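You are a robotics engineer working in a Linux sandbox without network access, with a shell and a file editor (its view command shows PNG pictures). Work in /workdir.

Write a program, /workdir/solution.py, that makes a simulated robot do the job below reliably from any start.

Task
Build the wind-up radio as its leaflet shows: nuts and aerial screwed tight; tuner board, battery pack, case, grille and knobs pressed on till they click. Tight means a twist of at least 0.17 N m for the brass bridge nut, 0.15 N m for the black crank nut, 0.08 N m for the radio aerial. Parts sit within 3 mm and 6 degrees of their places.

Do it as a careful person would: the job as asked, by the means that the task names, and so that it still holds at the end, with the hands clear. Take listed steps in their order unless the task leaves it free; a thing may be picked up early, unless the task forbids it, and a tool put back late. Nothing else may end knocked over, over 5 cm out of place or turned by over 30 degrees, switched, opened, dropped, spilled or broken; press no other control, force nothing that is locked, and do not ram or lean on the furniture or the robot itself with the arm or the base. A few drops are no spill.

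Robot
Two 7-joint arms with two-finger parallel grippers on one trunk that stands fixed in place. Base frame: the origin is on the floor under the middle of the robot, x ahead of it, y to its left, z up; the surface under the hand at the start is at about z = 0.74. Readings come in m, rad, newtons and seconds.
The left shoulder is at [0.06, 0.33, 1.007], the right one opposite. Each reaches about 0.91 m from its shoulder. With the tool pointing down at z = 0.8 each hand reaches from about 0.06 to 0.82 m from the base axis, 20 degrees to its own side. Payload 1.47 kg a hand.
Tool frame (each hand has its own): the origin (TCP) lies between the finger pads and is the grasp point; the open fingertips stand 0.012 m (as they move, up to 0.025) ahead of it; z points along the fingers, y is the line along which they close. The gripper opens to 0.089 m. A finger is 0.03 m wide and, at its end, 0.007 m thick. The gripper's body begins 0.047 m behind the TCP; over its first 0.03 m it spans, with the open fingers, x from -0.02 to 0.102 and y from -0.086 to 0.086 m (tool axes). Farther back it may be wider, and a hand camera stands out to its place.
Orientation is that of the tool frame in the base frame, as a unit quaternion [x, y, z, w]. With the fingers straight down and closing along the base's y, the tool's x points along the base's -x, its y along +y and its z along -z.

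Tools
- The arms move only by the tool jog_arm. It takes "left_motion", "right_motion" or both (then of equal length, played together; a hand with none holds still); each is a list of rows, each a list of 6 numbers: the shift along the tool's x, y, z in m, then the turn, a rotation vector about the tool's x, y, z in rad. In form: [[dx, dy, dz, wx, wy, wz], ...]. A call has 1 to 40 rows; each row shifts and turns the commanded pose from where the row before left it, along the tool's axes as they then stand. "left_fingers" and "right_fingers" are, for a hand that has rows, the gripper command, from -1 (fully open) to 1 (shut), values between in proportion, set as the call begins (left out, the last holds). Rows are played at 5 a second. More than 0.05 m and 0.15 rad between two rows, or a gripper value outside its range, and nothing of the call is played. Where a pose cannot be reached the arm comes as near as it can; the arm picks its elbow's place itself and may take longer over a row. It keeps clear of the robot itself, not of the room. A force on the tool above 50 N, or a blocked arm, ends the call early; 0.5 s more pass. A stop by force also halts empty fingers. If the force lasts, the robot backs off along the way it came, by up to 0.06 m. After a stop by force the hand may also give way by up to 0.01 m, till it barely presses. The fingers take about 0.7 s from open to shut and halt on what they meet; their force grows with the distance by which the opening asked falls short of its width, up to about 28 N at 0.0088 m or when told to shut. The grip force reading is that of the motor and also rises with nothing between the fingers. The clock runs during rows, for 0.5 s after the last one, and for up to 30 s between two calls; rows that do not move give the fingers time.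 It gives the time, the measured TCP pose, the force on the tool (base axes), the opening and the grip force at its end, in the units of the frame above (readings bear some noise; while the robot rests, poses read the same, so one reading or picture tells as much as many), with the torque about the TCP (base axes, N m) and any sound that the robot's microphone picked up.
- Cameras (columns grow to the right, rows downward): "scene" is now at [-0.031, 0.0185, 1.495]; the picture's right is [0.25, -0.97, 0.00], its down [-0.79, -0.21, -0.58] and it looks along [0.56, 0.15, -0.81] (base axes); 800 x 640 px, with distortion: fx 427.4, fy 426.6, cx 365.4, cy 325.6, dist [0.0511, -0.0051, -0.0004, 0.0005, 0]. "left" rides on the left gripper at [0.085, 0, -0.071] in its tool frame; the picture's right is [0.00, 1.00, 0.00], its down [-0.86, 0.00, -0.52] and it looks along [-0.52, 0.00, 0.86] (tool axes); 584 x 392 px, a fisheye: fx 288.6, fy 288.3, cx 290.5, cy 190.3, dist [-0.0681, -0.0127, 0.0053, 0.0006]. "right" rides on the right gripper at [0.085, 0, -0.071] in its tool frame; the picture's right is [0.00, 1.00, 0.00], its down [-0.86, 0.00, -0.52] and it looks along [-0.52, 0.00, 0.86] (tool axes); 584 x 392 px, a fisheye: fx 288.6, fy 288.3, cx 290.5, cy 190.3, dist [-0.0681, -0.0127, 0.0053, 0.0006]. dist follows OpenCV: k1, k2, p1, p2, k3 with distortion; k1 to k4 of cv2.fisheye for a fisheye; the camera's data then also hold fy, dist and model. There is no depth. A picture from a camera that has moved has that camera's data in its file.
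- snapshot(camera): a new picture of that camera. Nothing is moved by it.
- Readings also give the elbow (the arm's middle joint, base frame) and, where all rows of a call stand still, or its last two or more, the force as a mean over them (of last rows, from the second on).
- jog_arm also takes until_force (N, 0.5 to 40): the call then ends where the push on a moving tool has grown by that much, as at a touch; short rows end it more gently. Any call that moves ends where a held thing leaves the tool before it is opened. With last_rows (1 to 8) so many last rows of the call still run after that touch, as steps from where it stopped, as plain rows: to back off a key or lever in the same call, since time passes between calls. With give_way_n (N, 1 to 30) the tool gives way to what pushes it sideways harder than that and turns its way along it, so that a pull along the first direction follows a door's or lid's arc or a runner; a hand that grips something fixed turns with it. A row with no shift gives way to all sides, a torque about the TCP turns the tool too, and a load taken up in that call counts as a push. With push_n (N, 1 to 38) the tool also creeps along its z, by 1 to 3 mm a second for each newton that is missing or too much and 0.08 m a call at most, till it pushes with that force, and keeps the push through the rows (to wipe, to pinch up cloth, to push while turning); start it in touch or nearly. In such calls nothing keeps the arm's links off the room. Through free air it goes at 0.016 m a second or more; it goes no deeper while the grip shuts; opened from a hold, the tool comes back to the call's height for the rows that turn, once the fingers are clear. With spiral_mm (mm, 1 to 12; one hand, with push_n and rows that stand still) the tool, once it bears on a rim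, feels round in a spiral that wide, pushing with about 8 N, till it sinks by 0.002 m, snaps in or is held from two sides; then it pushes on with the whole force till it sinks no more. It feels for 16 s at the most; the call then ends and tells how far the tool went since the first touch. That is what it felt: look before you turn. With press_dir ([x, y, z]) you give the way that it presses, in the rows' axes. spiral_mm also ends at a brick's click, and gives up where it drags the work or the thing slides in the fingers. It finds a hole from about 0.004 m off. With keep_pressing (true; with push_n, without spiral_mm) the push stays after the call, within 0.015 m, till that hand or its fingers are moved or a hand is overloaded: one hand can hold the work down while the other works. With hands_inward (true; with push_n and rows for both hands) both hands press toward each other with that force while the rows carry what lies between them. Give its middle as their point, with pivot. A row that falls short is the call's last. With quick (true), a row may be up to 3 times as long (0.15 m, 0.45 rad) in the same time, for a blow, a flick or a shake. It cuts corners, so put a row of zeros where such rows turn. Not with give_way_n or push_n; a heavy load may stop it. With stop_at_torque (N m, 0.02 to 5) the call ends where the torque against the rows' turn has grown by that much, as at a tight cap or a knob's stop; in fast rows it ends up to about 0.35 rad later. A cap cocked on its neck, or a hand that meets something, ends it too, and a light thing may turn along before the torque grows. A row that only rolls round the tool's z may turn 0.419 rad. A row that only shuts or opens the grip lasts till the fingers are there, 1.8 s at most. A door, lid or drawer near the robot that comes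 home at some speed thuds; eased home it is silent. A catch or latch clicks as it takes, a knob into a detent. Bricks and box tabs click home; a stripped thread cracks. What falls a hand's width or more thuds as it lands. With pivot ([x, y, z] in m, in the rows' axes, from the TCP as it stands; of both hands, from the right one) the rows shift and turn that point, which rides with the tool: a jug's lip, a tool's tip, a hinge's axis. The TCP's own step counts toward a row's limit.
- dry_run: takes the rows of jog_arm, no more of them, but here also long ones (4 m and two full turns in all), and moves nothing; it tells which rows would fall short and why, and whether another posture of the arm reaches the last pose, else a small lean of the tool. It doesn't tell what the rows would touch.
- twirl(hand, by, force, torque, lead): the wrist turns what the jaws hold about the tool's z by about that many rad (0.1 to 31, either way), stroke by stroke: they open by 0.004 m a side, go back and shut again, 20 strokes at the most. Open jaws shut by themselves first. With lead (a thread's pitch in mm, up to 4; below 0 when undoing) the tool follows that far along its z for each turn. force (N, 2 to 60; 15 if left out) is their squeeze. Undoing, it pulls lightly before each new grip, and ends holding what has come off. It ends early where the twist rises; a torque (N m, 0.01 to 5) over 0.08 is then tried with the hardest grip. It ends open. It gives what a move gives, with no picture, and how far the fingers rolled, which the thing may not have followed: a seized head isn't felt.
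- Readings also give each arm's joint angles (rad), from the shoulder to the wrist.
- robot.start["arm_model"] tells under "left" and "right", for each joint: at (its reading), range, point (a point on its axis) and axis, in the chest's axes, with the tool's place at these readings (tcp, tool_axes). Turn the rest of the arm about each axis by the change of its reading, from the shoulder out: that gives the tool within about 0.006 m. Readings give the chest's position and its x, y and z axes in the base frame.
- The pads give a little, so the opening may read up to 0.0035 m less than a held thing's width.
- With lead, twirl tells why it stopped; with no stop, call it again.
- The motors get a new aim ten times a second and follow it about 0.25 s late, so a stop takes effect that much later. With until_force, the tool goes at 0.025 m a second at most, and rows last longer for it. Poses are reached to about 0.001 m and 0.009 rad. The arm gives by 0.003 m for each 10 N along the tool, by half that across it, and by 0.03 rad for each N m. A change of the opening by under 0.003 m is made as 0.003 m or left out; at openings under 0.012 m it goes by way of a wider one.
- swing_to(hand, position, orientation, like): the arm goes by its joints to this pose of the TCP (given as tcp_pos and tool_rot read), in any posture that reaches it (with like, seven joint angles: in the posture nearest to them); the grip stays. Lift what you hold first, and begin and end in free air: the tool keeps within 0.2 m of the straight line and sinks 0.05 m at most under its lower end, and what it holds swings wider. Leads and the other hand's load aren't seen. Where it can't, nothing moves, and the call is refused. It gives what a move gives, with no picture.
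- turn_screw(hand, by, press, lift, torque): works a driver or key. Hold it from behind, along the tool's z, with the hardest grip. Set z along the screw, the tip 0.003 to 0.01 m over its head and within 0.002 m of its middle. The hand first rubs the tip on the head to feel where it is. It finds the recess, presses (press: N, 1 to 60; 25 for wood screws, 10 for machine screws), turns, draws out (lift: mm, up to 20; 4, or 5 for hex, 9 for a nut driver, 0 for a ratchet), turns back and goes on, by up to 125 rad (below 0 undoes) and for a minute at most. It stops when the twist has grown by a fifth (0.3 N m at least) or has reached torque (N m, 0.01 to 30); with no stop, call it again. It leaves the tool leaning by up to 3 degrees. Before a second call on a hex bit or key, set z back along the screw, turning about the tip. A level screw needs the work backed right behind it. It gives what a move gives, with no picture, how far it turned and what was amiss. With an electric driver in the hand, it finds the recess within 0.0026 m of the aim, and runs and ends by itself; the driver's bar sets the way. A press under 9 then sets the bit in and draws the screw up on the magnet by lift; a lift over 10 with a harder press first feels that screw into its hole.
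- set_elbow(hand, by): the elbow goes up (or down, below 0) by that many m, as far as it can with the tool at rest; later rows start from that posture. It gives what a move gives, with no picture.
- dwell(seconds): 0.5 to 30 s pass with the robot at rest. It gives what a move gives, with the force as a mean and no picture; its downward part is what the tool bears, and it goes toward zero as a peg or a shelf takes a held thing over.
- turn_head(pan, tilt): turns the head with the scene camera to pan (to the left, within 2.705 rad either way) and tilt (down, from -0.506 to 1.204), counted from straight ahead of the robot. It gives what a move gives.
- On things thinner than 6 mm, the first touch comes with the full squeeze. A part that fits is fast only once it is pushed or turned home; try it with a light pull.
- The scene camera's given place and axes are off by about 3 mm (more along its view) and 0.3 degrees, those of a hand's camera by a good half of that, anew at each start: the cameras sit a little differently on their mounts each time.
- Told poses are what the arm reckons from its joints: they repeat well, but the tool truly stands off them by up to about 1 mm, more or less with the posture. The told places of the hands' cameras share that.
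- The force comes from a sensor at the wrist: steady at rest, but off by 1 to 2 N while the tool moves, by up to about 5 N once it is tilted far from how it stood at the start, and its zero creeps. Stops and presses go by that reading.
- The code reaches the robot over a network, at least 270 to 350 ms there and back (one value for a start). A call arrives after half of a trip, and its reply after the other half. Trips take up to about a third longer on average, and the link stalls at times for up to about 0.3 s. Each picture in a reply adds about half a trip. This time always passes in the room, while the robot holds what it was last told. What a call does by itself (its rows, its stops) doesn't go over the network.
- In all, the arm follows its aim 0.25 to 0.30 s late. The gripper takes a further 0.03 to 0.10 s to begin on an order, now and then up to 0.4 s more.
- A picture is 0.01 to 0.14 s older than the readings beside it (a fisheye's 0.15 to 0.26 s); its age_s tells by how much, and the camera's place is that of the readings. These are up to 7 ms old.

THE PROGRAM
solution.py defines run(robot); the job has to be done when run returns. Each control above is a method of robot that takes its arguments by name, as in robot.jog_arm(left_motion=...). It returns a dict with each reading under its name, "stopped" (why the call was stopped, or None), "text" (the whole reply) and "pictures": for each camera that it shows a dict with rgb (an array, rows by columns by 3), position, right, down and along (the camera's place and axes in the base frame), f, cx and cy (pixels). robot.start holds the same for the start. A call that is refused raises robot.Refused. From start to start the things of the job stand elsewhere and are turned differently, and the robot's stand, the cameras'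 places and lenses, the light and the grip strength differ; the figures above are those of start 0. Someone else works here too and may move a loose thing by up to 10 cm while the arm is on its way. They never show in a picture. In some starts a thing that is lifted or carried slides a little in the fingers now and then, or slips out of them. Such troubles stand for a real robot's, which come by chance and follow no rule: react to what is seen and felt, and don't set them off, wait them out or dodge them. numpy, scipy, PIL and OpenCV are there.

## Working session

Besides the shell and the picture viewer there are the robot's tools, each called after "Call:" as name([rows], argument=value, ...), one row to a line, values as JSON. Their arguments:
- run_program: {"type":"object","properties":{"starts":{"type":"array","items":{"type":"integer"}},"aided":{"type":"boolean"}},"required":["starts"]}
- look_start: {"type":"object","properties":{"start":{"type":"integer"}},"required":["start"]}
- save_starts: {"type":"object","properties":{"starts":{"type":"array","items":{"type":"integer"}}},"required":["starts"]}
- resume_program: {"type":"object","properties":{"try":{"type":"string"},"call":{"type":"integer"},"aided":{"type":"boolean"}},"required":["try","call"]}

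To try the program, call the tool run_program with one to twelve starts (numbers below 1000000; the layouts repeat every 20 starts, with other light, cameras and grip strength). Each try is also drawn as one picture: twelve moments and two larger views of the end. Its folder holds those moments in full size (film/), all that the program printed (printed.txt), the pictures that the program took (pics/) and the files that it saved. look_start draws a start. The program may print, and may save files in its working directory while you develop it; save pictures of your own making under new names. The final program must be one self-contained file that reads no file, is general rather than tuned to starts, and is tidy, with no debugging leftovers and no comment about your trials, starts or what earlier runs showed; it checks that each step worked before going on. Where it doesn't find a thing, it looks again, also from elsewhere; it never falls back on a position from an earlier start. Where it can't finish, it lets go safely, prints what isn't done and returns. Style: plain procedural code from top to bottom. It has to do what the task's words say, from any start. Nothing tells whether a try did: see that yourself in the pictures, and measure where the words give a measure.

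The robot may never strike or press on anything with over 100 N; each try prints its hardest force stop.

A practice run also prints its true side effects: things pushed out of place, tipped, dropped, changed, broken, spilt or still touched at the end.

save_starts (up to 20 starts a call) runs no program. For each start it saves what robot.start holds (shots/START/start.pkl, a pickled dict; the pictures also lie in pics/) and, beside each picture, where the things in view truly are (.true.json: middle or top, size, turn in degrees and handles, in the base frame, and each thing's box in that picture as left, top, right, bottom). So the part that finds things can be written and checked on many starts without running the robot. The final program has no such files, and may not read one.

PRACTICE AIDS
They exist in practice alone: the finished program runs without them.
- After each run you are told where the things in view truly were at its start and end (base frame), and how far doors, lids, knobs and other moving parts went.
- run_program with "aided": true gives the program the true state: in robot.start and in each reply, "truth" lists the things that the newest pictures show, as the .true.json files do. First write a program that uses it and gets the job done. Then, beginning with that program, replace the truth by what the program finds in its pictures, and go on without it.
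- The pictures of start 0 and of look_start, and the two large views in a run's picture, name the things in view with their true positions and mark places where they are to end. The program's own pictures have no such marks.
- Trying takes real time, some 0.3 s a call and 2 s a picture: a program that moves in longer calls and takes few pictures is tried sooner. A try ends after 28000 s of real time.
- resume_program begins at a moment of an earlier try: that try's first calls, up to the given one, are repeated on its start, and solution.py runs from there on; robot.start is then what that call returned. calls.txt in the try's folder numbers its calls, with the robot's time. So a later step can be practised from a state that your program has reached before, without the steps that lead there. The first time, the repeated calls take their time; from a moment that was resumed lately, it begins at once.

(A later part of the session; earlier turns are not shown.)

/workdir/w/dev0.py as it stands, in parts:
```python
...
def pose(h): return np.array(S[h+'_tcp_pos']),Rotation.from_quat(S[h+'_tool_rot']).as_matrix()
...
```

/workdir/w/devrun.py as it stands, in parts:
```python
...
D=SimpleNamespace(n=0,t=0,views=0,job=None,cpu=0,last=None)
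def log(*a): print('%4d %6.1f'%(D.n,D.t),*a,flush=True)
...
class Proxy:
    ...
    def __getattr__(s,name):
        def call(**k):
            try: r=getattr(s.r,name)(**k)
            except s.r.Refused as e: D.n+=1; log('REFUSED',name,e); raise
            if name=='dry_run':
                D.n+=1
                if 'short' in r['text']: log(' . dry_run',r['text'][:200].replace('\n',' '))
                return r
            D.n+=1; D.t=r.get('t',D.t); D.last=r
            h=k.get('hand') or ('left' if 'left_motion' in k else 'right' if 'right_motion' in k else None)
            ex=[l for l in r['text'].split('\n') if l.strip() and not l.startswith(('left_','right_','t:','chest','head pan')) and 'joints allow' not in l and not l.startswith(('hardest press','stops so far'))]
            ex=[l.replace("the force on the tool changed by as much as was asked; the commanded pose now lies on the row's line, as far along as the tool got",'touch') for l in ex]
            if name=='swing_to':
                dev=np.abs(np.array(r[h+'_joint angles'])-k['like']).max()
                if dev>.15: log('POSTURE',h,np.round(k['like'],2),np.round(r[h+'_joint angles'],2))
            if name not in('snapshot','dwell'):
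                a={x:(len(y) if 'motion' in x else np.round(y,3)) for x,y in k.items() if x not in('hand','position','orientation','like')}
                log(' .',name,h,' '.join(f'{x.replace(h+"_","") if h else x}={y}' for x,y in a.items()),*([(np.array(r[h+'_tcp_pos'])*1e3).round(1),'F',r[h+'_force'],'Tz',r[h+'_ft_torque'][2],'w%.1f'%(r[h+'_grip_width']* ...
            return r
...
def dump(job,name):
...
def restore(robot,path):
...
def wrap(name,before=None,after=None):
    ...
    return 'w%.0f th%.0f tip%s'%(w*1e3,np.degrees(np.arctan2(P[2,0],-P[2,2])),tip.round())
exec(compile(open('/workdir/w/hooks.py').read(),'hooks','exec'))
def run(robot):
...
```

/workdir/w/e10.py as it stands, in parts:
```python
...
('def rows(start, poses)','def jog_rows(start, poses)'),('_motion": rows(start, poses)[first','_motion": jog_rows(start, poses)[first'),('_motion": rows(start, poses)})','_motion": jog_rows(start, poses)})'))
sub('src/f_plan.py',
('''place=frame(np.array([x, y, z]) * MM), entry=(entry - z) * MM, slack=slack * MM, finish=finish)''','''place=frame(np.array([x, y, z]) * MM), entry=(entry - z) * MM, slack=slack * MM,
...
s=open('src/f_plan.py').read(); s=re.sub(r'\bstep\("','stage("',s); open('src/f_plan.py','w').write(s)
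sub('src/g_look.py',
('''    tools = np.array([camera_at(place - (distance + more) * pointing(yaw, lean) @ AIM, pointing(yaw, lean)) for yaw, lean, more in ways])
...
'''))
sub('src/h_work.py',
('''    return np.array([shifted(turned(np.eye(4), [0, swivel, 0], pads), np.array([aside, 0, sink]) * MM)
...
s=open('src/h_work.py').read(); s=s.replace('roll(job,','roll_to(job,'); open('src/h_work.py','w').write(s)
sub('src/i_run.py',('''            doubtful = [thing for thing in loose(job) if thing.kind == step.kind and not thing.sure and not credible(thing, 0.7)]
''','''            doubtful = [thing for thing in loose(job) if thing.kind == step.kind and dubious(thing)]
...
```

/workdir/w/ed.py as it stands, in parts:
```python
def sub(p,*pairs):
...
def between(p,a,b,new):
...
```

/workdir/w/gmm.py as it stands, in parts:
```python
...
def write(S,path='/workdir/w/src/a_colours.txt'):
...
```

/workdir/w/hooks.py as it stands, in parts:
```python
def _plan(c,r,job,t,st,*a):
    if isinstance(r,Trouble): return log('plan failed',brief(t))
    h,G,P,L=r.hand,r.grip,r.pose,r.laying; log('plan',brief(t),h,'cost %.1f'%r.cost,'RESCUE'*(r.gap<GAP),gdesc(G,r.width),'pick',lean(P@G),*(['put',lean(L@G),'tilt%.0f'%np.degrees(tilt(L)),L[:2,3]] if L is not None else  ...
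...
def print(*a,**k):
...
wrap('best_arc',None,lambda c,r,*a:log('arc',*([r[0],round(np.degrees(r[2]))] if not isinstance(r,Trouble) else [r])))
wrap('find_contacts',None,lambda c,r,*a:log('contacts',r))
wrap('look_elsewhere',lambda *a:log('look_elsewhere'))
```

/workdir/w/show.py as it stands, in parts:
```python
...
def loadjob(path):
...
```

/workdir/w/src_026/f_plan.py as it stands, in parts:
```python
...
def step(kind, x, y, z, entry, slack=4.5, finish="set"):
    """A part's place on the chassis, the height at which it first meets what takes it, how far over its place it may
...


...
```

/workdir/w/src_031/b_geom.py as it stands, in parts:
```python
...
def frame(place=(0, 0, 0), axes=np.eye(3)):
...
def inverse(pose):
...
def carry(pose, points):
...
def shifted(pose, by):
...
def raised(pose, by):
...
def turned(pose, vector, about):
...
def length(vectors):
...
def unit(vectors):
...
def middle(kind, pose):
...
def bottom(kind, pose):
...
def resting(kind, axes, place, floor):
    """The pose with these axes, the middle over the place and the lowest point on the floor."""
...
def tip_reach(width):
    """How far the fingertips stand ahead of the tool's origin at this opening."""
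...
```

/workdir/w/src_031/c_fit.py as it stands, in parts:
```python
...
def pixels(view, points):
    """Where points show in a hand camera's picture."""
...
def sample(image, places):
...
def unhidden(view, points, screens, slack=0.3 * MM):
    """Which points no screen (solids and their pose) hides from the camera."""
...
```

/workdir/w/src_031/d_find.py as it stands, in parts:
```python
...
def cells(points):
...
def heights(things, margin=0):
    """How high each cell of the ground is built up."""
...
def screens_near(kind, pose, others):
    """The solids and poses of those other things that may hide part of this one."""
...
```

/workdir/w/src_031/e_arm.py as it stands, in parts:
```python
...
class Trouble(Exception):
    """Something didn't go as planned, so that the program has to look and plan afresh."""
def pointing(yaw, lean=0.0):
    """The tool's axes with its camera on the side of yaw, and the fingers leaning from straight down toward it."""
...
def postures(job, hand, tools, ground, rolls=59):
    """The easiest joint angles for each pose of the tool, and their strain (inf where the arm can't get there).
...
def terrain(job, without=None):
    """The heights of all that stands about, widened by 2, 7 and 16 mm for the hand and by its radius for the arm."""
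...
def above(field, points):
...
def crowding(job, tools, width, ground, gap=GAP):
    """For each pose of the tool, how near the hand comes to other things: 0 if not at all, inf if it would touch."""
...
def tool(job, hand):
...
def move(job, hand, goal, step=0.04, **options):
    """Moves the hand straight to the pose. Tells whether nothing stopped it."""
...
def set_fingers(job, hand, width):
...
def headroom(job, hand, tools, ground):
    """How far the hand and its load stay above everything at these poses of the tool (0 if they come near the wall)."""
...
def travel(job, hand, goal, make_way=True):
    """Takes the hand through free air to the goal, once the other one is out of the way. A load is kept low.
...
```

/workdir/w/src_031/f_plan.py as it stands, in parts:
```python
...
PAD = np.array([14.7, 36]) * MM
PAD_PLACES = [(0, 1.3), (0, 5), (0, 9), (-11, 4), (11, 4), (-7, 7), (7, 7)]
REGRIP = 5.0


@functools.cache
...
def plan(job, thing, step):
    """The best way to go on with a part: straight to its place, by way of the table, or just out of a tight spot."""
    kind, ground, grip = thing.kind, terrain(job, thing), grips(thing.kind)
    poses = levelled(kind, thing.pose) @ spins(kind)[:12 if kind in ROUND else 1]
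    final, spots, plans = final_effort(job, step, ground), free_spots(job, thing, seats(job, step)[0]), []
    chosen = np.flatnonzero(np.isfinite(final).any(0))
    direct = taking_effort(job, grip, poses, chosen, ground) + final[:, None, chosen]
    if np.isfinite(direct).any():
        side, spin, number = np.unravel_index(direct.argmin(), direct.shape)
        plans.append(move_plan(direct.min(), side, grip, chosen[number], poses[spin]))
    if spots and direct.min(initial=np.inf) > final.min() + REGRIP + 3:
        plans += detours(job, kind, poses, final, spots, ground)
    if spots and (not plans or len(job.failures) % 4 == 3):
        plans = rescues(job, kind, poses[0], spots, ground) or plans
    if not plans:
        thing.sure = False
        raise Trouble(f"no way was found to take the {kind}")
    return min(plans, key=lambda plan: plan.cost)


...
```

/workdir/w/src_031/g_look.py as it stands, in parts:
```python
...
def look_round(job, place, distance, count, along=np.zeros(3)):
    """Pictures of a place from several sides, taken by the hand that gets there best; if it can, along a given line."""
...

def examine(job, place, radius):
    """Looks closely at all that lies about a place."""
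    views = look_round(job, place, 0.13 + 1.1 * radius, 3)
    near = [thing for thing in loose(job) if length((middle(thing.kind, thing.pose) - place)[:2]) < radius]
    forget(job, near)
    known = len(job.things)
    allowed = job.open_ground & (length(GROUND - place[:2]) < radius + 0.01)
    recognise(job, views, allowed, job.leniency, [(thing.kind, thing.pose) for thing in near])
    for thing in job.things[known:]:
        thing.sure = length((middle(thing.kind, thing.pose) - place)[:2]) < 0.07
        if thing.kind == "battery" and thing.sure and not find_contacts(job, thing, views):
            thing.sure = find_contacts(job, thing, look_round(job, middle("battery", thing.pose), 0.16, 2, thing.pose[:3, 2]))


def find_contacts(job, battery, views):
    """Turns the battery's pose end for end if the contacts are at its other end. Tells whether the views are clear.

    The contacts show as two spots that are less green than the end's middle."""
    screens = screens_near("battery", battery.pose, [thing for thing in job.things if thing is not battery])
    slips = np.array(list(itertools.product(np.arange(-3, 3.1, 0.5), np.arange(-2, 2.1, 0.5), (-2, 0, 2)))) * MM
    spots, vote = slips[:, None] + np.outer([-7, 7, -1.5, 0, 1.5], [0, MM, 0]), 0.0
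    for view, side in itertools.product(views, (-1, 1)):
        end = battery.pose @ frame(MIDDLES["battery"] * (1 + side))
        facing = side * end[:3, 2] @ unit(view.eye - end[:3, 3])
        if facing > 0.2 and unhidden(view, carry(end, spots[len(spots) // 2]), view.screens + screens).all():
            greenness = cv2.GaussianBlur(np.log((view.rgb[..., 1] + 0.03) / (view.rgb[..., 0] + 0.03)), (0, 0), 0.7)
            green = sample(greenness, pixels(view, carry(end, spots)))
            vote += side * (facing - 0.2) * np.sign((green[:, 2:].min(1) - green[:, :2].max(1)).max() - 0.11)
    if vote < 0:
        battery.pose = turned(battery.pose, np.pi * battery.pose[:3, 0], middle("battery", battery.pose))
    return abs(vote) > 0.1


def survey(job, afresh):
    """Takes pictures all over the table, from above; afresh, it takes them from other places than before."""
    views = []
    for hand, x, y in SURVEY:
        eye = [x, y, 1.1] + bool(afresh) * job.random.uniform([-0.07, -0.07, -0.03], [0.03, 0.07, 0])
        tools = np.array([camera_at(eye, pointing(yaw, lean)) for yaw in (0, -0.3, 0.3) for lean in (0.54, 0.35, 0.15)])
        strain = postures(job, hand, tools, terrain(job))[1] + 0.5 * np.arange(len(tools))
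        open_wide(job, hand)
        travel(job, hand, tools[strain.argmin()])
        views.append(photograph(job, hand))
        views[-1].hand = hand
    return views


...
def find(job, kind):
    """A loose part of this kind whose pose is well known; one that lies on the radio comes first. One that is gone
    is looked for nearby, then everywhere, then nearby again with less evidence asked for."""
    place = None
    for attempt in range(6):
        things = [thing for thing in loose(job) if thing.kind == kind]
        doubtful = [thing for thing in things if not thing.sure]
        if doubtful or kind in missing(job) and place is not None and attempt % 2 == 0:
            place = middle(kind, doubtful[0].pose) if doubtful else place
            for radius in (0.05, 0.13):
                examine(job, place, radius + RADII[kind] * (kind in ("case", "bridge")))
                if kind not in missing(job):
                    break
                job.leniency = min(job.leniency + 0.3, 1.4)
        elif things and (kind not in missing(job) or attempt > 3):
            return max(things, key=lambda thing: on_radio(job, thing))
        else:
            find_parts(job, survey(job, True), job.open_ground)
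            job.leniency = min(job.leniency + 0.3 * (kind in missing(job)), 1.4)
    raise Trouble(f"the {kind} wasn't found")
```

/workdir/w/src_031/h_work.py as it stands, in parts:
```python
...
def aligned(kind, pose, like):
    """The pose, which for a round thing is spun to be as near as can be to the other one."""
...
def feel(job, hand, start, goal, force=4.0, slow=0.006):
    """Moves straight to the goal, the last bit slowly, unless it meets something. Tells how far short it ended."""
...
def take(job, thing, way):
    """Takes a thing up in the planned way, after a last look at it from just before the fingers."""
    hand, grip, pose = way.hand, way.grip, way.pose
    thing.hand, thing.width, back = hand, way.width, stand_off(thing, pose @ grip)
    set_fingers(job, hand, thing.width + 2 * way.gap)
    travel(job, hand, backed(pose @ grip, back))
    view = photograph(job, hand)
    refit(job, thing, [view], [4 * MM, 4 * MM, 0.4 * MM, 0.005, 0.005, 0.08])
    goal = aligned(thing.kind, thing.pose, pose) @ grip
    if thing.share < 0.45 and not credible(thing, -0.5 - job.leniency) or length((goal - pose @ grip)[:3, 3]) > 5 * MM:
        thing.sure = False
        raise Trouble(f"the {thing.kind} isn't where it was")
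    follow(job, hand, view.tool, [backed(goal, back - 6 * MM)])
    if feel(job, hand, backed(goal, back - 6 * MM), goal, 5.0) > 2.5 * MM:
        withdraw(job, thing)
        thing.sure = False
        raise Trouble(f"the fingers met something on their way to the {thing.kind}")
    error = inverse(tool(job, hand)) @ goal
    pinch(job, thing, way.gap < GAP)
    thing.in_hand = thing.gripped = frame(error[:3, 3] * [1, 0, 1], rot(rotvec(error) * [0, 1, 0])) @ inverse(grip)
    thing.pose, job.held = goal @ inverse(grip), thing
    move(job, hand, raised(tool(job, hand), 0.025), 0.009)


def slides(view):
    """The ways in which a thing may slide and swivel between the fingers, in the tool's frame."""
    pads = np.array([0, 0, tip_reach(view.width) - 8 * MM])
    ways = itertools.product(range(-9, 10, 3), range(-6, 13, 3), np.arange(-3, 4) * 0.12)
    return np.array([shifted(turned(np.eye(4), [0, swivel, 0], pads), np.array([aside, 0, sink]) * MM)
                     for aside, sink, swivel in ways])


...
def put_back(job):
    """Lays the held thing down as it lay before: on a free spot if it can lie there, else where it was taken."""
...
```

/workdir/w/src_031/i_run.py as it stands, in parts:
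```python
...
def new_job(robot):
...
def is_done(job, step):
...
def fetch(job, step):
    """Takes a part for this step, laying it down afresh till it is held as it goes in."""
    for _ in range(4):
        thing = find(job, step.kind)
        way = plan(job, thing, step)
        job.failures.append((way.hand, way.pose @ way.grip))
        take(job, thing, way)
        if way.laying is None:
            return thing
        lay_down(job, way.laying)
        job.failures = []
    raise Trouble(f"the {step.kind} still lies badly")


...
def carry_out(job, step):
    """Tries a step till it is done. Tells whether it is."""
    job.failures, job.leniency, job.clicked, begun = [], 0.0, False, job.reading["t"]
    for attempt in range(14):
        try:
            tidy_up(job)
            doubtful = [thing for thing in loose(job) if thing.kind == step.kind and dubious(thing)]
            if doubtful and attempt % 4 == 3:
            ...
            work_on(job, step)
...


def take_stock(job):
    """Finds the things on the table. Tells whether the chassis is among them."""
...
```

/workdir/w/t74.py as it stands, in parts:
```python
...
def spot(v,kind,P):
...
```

```bash
cd /workdir/w; cat > p1.py <<'E'
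from ed import *
between('src/g_look.py','def find_contacts(','def survey(','''def contacts_show(view, end):
    """Whether this end of the battery shows two spots that are less green than its middle."""
    slips = np.array(list(itertools.product(np.arange(-3, 3.1, 0.5), np.arange(-2, 2.1, 0.5), (-2, 0, 2)))) * MM
    greenness = cv2.GaussianBlur(np.log((view.rgb[..., 1] + 0.03) / (view.rgb[..., 0] + 0.03)), (0, 0), 0.7)
    green = sample(greenness, pixels(view, carry(end, slips[:, None] + np.outer([-7, 7, -1.5, 0, 1.5], [0, MM, 0]))))
    return (green[:, 2:].min(1) - green[:, :2].max(1)).max() > 0.11


def hole_shows(view, end):
    """Whether this end of a nut or knob shows a dark spot in its middle."""
    slips = np.array(list(itertools.product(np.arange(-2, 2.1, 0.5), np.arange(-2, 2.1, 0.5), [0]))) * MM
    spots = np.vstack([np.zeros(3), rot(np.outer(np.arange(8) * np.pi / 4, UP)) @ [6 * MM, 0, 0]])
    brightness = cv2.GaussianBlur(np.log(view.rgb.mean(2) + 0.01), (0, 0), 0.9)
    bright = sample(brightness, pixels(view, carry(end, slips[:, None] + spots)))
    return (np.sort(bright[:, 1:])[:, 1] - bright[:, 0]).max() > 0.3


# The parts whose ends differ by little but a mark: the end that bears it (1 is the top), and the test for it.
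MARKS = {"battery": (1, contacts_show), "black nut": (-1, hole_shows), "knob": (-1, hole_shows)}


def find_ends(job, thing, views):
    """Turns a part's pose end for end if its mark is at the other end. Tells whether the views are clear."""
    (marked, shows), vote = MARKS[thing.kind], 0.0
    screens = screens_near(thing.kind, thing.pose, [other for other in job.things if other is not thing])
    for view, side in itertools.product(views, (-1, 1)):
        end = thing.pose @ frame(MIDDLES[thing.kind] * (1 + side))
        facing = side * end[:3, 2] @ unit(view.eye - end[:3, 3])
        if facing > 0.2 and unhidden(view, carry(end, np.outer([-7, 0, 7], [0, MM, 0])), view.screens + screens).all():
            vote += side * marked * (facing - 0.2) * (1 if shows(view, end) else -1)
    if vote < 0:
        thing.pose = turned(thing.pose, np.pi * thing.pose[:3, 0], middle(thing.kind, thing.pose))
    return abs(vote) > 0.1


''')
sub('src/g_look.py',('''        thing.sure = length((middle(thing.kind, thing.pose) - place)[:2]) < 0.07
        if thing.kind == "battery" and thing.sure and not find_contacts(job, thing, views):
            thing.sure = find_contacts(job, thing, look_round(job, middle("battery", thing.pose), 0.16, 2, thing.pose[:3, 2]))
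''','''        centre = middle(thing.kind, thing.pose)
        thing.sure = length((centre - place)[:2]) < 0.07
        if thing.kind in MARKS and thing.sure and not find_ends(job, thing, views):
            thing.sure = thing.kind == kind and find_ends(job, thing, look_round(job, centre, 0.16, 2, thing.pose[:3, 2]))
'''),('def examine(job, place, radius):\n    """Looks closely at all that lies about a place."""','def examine(job, place, radius, kind=None):\n    """Looks closely at all that lies about a place, and most carefully at a part of the kind that is wanted now."""'),
('examine(job, place, radius + RADII[kind] * (kind in ("case", "bridge")))','examine(job, place, radius + RADII[kind] * (kind in ("case", "bridge")), kind)'))
sub('src/h_work.py',('''    goal = aligned(thing.kind, thing.pose, pose) @ grip
''','''    if thing.kind in MARKS and abs(pose[2, 2]) > 0.98:
        find_ends(job, thing, [view])
    goal = aligned(thing.kind, thing.pose, pose) @ grip
'''),('''def slides(view):''','''def shove(job, thing):
    """Pushes a part that can't be pinched where it lies to a roomier place."""
    thing.sure = False
    hand, start, end = shoving(job, thing)
    set_fingers(job, hand, 0)
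    travel(job, hand, raised(start, 0.04))
    if feel(job, hand, raised(start, 0.04), start) < 2.5 * MM:
        feel(job, hand, start, end, slow=SHOVE)
        thing.pose = shifted(thing.pose, 0.7 * (tool(job, hand) - start)[:3, 3])
    move(job, hand, raised(tool(job, hand), 0.04), 0.01)


def slides(view):'''))
sub('src/f_plan.py',('''    if not plans:
        thing.sure = False
        raise Trouble(f"no way was found to take the {kind}")
    return min(plans, key=lambda plan: plan.cost)''','''    return min(plans, key=lambda plan: plan.cost, default=None)'''),
('''"""The best way to go on with a part: straight to its place, by way of the table, or just out of a tight spot."""''','''"""The best way, if any, to go on with a part: straight to its place, by way of the table, or out of a tight spot."""'''),
('REGRIP = 5.0\n','REGRIP = 5.0\nSHOVE = 0.035\n'))
open('src/f_plan.py','a').write('''

def shoving(job, thing):
    """The best way to push a part clear with shut fingers: the hand, and the tool's poses before and after."""
    ground, floor = terrain(job, thing), heights([other for other in job.things if other is not thing])
    points, centre, sweeps, costs = carry(thing.pose, SKINS[thing.kind]), middle(thing.kind, thing.pose), [], []
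    for heading in np.arange(24) * np.pi / 12:
        way, across, _ = rot(heading * UP).T
        passed = points + np.linspace(0.2, 1, 5)[:, None, None] * SHOVE * way
        hindered = 40 * (above(floor, passed) < -2 * MM).mean() + 8 * (above(ground[2], passed[-1]) < -2 * MM).mean()
        if not (job.open_ground & job.table)[cells(centre + 3 * SHOVE * way)]:
            continue
        for quarter, aside, depth in itertools.product(range(4), (-6 * MM, 0, 6 * MM), (5 * MM, 9 * MM, 14 * MM, 22 * MM)):
            start = centre + (((points - centre) @ way).min() - PAD[0] - GAP) * way + aside * across
            start[2] = points[:, 2].max() - depth + tip_reach(0)
            axes = pointing(heading + quarter * np.pi / 2)
            sweeps.append([frame(start + share * (SHOVE + GAP) * way, axes) for share in np.linspace(0, 1, 4)])
            costs.append(hindered + 100 * abs(aside) + 8 * MM / depth + job.random.random())
    sweeps, totals = np.reshape(sweeps, (-1, 4, 4, 4)), np.full((2, len(costs)), np.inf)
    for some in np.array_split(np.arange(len(costs)), 12) if costs else []:
        tools = sweeps[some].reshape(-1, 4, 4)
        for side, hand in enumerate(HANDS):
            hardship = crowding(job, tools, 0, ground, 0) + postures(job, hand, tools, ground)[1]
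            totals[side, some] = np.take(costs, some) + hardship.reshape(-1, 4).max(1)
    if not np.isfinite(totals).any():
        raise Trouble(f"no way was found to take the {thing.kind} or to push it clear")
    side, number = np.unravel_index(totals.argmin(), totals.shape)
    return HANDS[side], sweeps[number, 0], sweeps[number, -1]
''')
sub('src/i_run.py',('''        job.failures.append(''','''        if way is None:
            shove(job, thing)
            raise Trouble(f"the {step.kind} lay where it couldn't be taken, and was pushed aside")
        job.failures.append('''),('for attempt in range(14):','for attempt in range(24):'))
sub('hooks.py',("if isinstance(r,Trouble): return log('plan failed'","if r is None or isinstance(r,Trouble): return log('plan failed'"),("wrap('find_contacts',None,lambda c,r,*a:log('contacts',r))","wrap('find_ends',lambda job,t,*a:t.pose,lambda c,r,job,t,*a:log('ends',t.kind,r,'FLIPPED'*(t.pose is not c)))\nwrap('shoving',None,lambda c,r,*a:log('shoving',*([r[0],(r[1][:3,3]*1e3).round(),(r[2][:3,3]*1e3).round()] if not isinstance(r,Trouble) else [r])))"))
sub('devrun.py',("log('REFUSED',name,e); raise","log('REFUSED',name,e,*([k['hand'],np.round(D.last[k['hand']+'_joint angles'],2),np.round(k['like'],2),np.round(D.last[k['hand']+'_tcp_pos'],2),np.round(k['position'],2),np.round(k['orientation'],2)] if name=='swing_to' else [])); raise"))
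E
python3 p1.py; cat > t72.py <<'E'
from show import *
job=loadjob('031_start211/end')
t=[t for t in job.things if t.kind=='brass nut' and not t.step][0]
rack=[t for t in job.things if t.kind=='rack'][0]
for _ in range(3):
    t0=time.time(); h,a,b=shoving(job,t); print(h,(inverse(rack.pose)@a)[:3,3]*1e3,(inverse(rack.pose)@b)[:3,3]*1e3,(inverse(rack.pose)@a)[:3,0],time.time()-t0)
print(carry(inverse(rack.pose),middle(t.kind,t.pose))*1e3)
E
python3 t72.py; grep -n "881.9\|^48[0-9] " ../runs/031_start211/calls.txt | head -12
```

```text
left [-123.96  -90.59   42.89] [ -88.95 -109.94   42.89] [ 0.88 -0.48 -0.  ] 1.670609951019287
right [-123.96  -90.59   42.89] [ -88.95 -109.94   42.89] [-0.88  0.48  0.  ] 1.5694694519042969
right [-123.96  -90.59   42.89] [ -88.95 -109.94   42.89] [-0.88  0.48  0.  ] 1.5535032749176025
[ -92.24 -101.26   11.63]
480:480 879.2 s jog_arm
481:481 880.5 s jog_arm
482:482 881.9 s dwell
483:483 882.2 s snapshot
484:484 890.8 s jog_arm
485:485 892.1 s jog_arm
486:486 893.6 s swing_to
487:487 894.0 s dry_run
488:488 895.7 s jog_arm
489:489 897.0 s dwell
```

```bash
cd /workdir/w; cat > exp.py <<'E'
PATIENCE=500
def experiment(robot):
    job=restore(robot,'/workdir/runs/031_start211/s8.pkl'); job.reading.update(robot.start)
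    for step in STEPS[8:9]:
        if not carry_out(job,step): break
    dump(job,'end')
    say('done',[is_done(job,s) for s in STEPS[8:9]],'troubles',D.troubles[:12])
E
```

```text
(no output)
```

Call:
resume_program(try="031_start211", call=483)

```text
start 211: the program ran to its end; ended at 1215 s after 166 calls; force stops 0; side effects: none; picture: runs/032_start211/film.png
truly, at the start (base frame, m): radio chassis middle [0.49, 0.067, 0.796], turned 151.0 degrees; spring drum middle [0.309, -0.269, 0.78], turned -104.0 degrees; cream gear middle [0.394, -0.231, 0.757], turned -88.0 degrees; red gear middle [0.305, -0.089, 0.757], turned -65.0 degrees; small dynamo middle [0.643, -0.196, 0.754], turned -90.0 degrees; white spacer middle [0.65, -0.252, 0.757], turned -30.0 degrees; white spacer middle [0.51, -0.414, 0.757], turned -51.0 degrees; blue gear bridge middle [0.459, -0.201, 0.769], turned -91.0 degrees; small loudspeaker middle [0.631, -0.427, 0.764], turned -59.0 degrees; yellow crank middle [0.283, -0.172, 0.755], turned 98.0 degrees; brass bridge nut middle [0.301, -0.341, 0.747], turned 12.0 degrees; brass bridge nut middle [0.373, -0.239, 0.747], turned -109.0 degrees; tuner board middle [0.247, 0.024, 0.749], turned -3.0 degrees; green battery pack middle [0.301, 0.289, 0.747], turned -19.0 degrees; teal radio case middle [0.54, 0.475, 0.779], turned -111.0 degrees; speaker grille middle [0.379, 0.515, 0.747], turned -1.0 degrees
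truly, at the end (base frame, m): radio chassis middle [0.49, 0.071, 0.796], turned 151.0 degrees; spring drum middle [0.517, 0.016, 0.792], turned -98.0 degrees; cream gear middle [0.486, 0.033, 0.769], turned 56.0 degrees; red gear middle [0.46, 0.048, 0.769], turned 41.0 degrees; small dynamo middle [0.438, 0.061, 0.768], turned -167.0 degrees; white spacer middle [0.408, 0.076, 0.769], turned 25.0 degrees; white spacer middle [0.553, -0.005, 0.769], turned -129.0 degrees; blue gear bridge middle [0.48, 0.036, 0.79], turned 151.0 degrees; small loudspeaker middle [0.631, -0.427, 0.764], turned -59.0 degrees; yellow crank middle [0.283, -0.172, 0.755], turned 98.0 degrees; brass bridge nut middle [0.422, -0.271, 0.752], turned -42.0 degrees; brass bridge nut middle [0.409, 0.076, 0.8], turned -45.0 degrees; tuner board middle [0.247, 0.024, 0.749], turned -3.0 degrees; green battery pack middle [0.301, 0.289, 0.747], turned -19.0 degrees; teal radio case middle [0.54, 0.475, 0.779], turned -111.0 degrees; speaker grille middle [0.379, 0.515, 0.747], turned -1.0 degrees
done [True] troubles ["497 brass nut: the brass nut lay where it couldn't be taken, and was pushed aside", '548 brass nut: the brass nut slipped out of the fingers']
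```

```bash
cd /workdir/w; grep -v "jog_arm\|swing_to [lr]" ../runs/032_start211/log.txt | cut -c1-200 | head -50; sed -n '/shoving/,/pushed aside/p' ../runs/032_start211/log.txt | cut -c1-170; head -c 600 ../runs/032_start211/printed.txt
```

```text
 487    0.0 saved s8
 487    0.0 ==== 8 brass nut
 487    0.0 plan failed brass nut[ 432. -138.  752.] tilt90 c2.1 s0.52
 487    0.0 shoving right [ 443. -106.  783.] [ 423. -141.  783.]
 497  926.5 !! brass nut: the brass nut lay where it couldn't be taken, and was pushed aside
 497  926.5 examine [ 0.42 -0.16  0.75] 0.05 brass nut
 514  950.8 recognised brass nut[ 405. -113.  747.] tilt180 c1.9 s0.59?; missing []
 514  950.8 plan brass nut[ 405. -113.  747.] tilt180 c1.9 s0.59 right cost 30.7  w24 th180 tip[11.  0. 13.] pick 0 put 0 tilt180 [ 0.34 -0.03] 5s
 521  970.4 refit brass nut[ 406. -114.  747.] tilt180 c2.2 s0.48 [ 0.8 -0.5  0. ]
 529  980.7 load brass nut 0.56 [ 0.4  0.  -0. ] [-0.   0.2  0. ]
 533  987.9 plan brass nut[341. -30. 747.] tilt180 c2.2 s0.56 left cost 17.6  w24 th140 tip[-11.   0.   2.] pick -40 put 35 tilt105 [ 0.34 -0.02] 6s
 542 1008.7 refit brass nut[340. -31. 747.] tilt180 c2.1 s0.71 [-0.5 -1.1 -0.2]
 548 1016.5 !! brass nut: the brass nut slipped out of the fingers
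 548 1016.5 examine [ 0.34 -0.03  0.75] 0.05 brass nut
 567 1046.4 recognised brass nut[370. -64. 747.] tilt0 c2.1 s0.72?; missing []
 567 1046.4 plan brass nut[370. -64. 747.] tilt0 c2.1 s0.72 right cost 1.1  w24 th0 tip[-7.  0.  2.] pick 0 1s
 576 1064.8 refit brass nut[371. -64. 747.] tilt0 c2.1 s0.76 [0.9 0.3 0.1]
 584 1075.4 load brass nut 0.75 [ 0.2  0.  -0.1] [ 0.  -0.2  0. ]
 584 1075.4 radio 0.52 [ 0.6 -3.2  0.1] [-0.  -0.   0.2]
 587 1079.4 load brass nut 0.79 [-0.1  0.   0.1] [-0. -0.  0.]
 587 1079.4 radio 0.49 [ 0.1 -0.4  0.2] [-0. -0.  0.]
 588 1082.0 height 15.5
 589 1083.7 height 5.8
 589 1083.7 height 5.8
 593 1087.6 radio 0.50 [-0.  -0.   0.1] [-0. -0.  0.]
 593 1087.6 refit brass nut[409.  76. 806.] tilt0 c1.8 s0.77 [ 0.2 -0.   0.3]
 593 1087.6 arc right 60
 600 1100.2 radio 0.55 [-0.1  0.7  0.1] [ 0.  0. -0.]
 641 1200.5 tighten
 649 1210.8 tighten -> True
 653 1214.8 radio 0.52 [ 0.2 -0.2  0. ] [0. 0. 0.]
 653 1214.8 refit brass nut[409.  75. 800.] tilt0 c2.3 s0.44 [0.1 0.1 0.3]
 653 1214.8 ==== end brass nut True 1215s
 653 1214.8 saved end
 653 1214.8 ## done [True] troubles ["497 brass nut: the brass nut lay where it couldn't be taken, and was pushed aside", '548 brass nut: the brass nut slipped out of the fingers']
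 653 1214.8 cpu 32 rss 216
 487    0.0 shoving right [ 443. -106.  783.] [ 423. -141.  783.]
 488  906.2  . jog_arm right motion=1 fingers=1.0 [ 440.1 -310.1 1350.1] F [0.1, -0.3, -1.7] Tz 0.03 w0.0 
 489  908.0  . jog_arm left motion=4 [551.9  -9.  935.3] F [-0.3, -0.6, -1.4] Tz -0.01 w33.9 
 490  911.3  . swing_to left  [ 294.9  593.  1111.8] F [-0.1, -0.2, -0.9] Tz -0.01 w33.9 
 491  912.8  . swing_to left  [ 200.6  599.5 1119.8] F [0.1, -0.4, -0.7] Tz -0.01 w33.9 
 492  914.7  . swing_to right  [ 442.7 -106.3  935.4] F [0.0, 0.4, -0.2] Tz 0.03 w0.0 
 494  917.0  . jog_arm right motion=5 [ 443.  -106.3  822.9] F [0.2, 0.2, -0.1] Tz 0.02 w0.0 
 495  919.8  . jog_arm right motion=5 until_force=4.0 [ 443.  -106.3  782.7] F [0.2, -0.1, 0.0] Tz 0.02 w0.0 
 496  924.5  . jog_arm right motion=19 until_force=4.0 [ 423.7 -140.4  783. ] F [0.3, 0.0, 0.0] Tz 0.01 w0.0 
 497  926.5  . jog_arm right motion=5 [ 423.7 -140.5  823.6] F [0.1, 0.1, -0.2] Tz 0.01 w0.0 
 497  926.5 !! brass nut: the brass nut lay where it couldn't be taken, and was pushed aside
done [True] troubles ["497 brass nut: the brass nut lay where it couldn't be taken, and was pushed aside", '548 brass nut: the brass nut slipped out of the fingers']
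```

View /workdir/runs/032_start211/film.png

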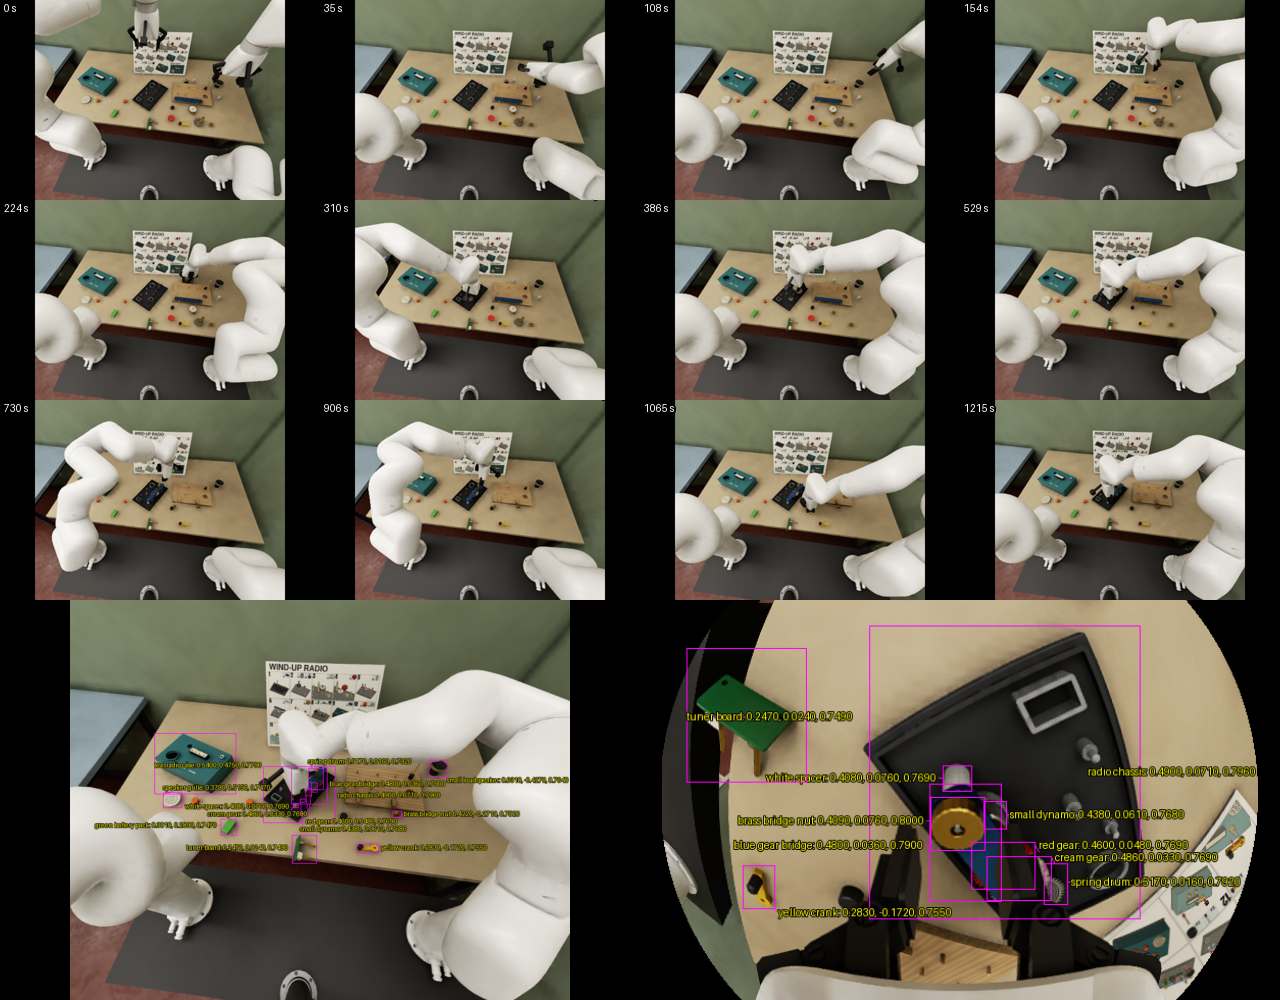

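```bash
cd /workdir/w; grep -h "held thing left the tool" -A1 ../runs/0*/log.txt | grep -o "the [a-z ]* slipped" | sort | uniq -c | sort -rn; cat > exp_stress.py <<'E'
PATIENCE=600
START=int(os.getcwd().split('start')[1]); D.rng=np.random.default_rng(START+1000); D.got=False
_loose=loose
def loose(job): return _loose(job)[::-1]
def work_on(job,step): fetch(job,step); D.got=True
def is_done(job,step): return D.got
def get(job,st): D.got=False; return carry_out(job,st)
def drop(job):
    t=job.held; h=t.hand; g=terrain(job); top=heights([o for o in job.things if o is not t])
    near=cv2.distanceTransform(np.uint8(top<TABLE+MM),cv2.DIST_L2,5)*CELL
    zone=job.open_ground&job.table&(GROUND[...,0]>.33)&(GROUND[...,0]<.68)&(GROUND[...,1]>-.3)&(GROUND[...,1]<.45)
    zone&=~(heights([o for o in job.things if o.kind=='case'],.03)>TABLE+MM)
    if D.rng.random()<.75: zone&=(near<.025)
    P=GROUND[zone]; here=tool(job,h)
    for _ in range(200):
        R=rot([0,0,D.rng.uniform(-1,1)])@rot(np.r_[unit(D.rng.normal(size=2))*D.rng.uniform(0,.75),0])@here[:3,:3]
        pose=resting(t.kind,R@t.in_hand[:3,:3],P[D.rng.integers(len(P))],TABLE+D.rng.uniform(.03,.09)); G=pose@inverse(t.in_hand)
        while headroom(job,h,[G],g)<.014 and G[2,3]<1.1: G=raised(G,.01)
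        if G[2,2]<-.55 and bottom(t.kind,G@t.in_hand)<TABLE+.13 and postures(job,h,G[None],g)[1][0]<3: break
    travel(job,h,G); log('DROP',t.kind,carry(G@t.in_hand,MIDDLES[t.kind])*1e3//1)
    job.held=None; t.pose=G@t.in_hand; t.pose=raised(t.pose,TABLE-bottom(t.kind,t.pose)); t.sure=False
    set_fingers(job,h,min(t.width+.03,OPEN))
def experiment(robot):
    job=new_job(robot); take_stock(job); out=[]
    kinds=list(dict.fromkeys(s.kind for s in STEPS if s.kind!='case')); first=START*5
    for k in [kinds[(first+7*i)%15] for i in range(15)]:
        if D.t>LIMIT: break
        st=next(s for s in STEPS if s.kind==k); ok=get(job,st)
        if not ok: out.append(k+' UNGOT')
        for n in range(2):
            if not ok or D.t>LIMIT: break
            try: drop(job)
            except Trouble as e:
                log('nodrop',e); break
            dump(job,'drop%d'%D.n); t0=D.t; n0=D.n; ok=get(job,st); out.append('%s %d:%.0f%s'%(k,n0,D.t-t0,'' if ok else ' FAILED'))
        try:
            if job.held: put_back(job)
        except Trouble as e:
            log('noputback',e)
            if job.held: set_fingers(job,job.held.hand,OPEN) ; job.held.sure=False; job.held=None
    dump(job,'end'); say('; '.join(out))
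LIMIT=1450
E
cp exp_stress.py exp.py
```

```text
      8 the brass nut slipped
      5 the dynamo slipped
      4 the spacer slipped
      4 the drum slipped
      3 the red gear slipped
      2 the tuner slipped
      2 the speaker slipped
      1 the knob slipped
      1 the grille slipped
      1 the cream gear slipped
      1 the case slipped
      1 the bridge slipped
      1 the black nut slipped
```

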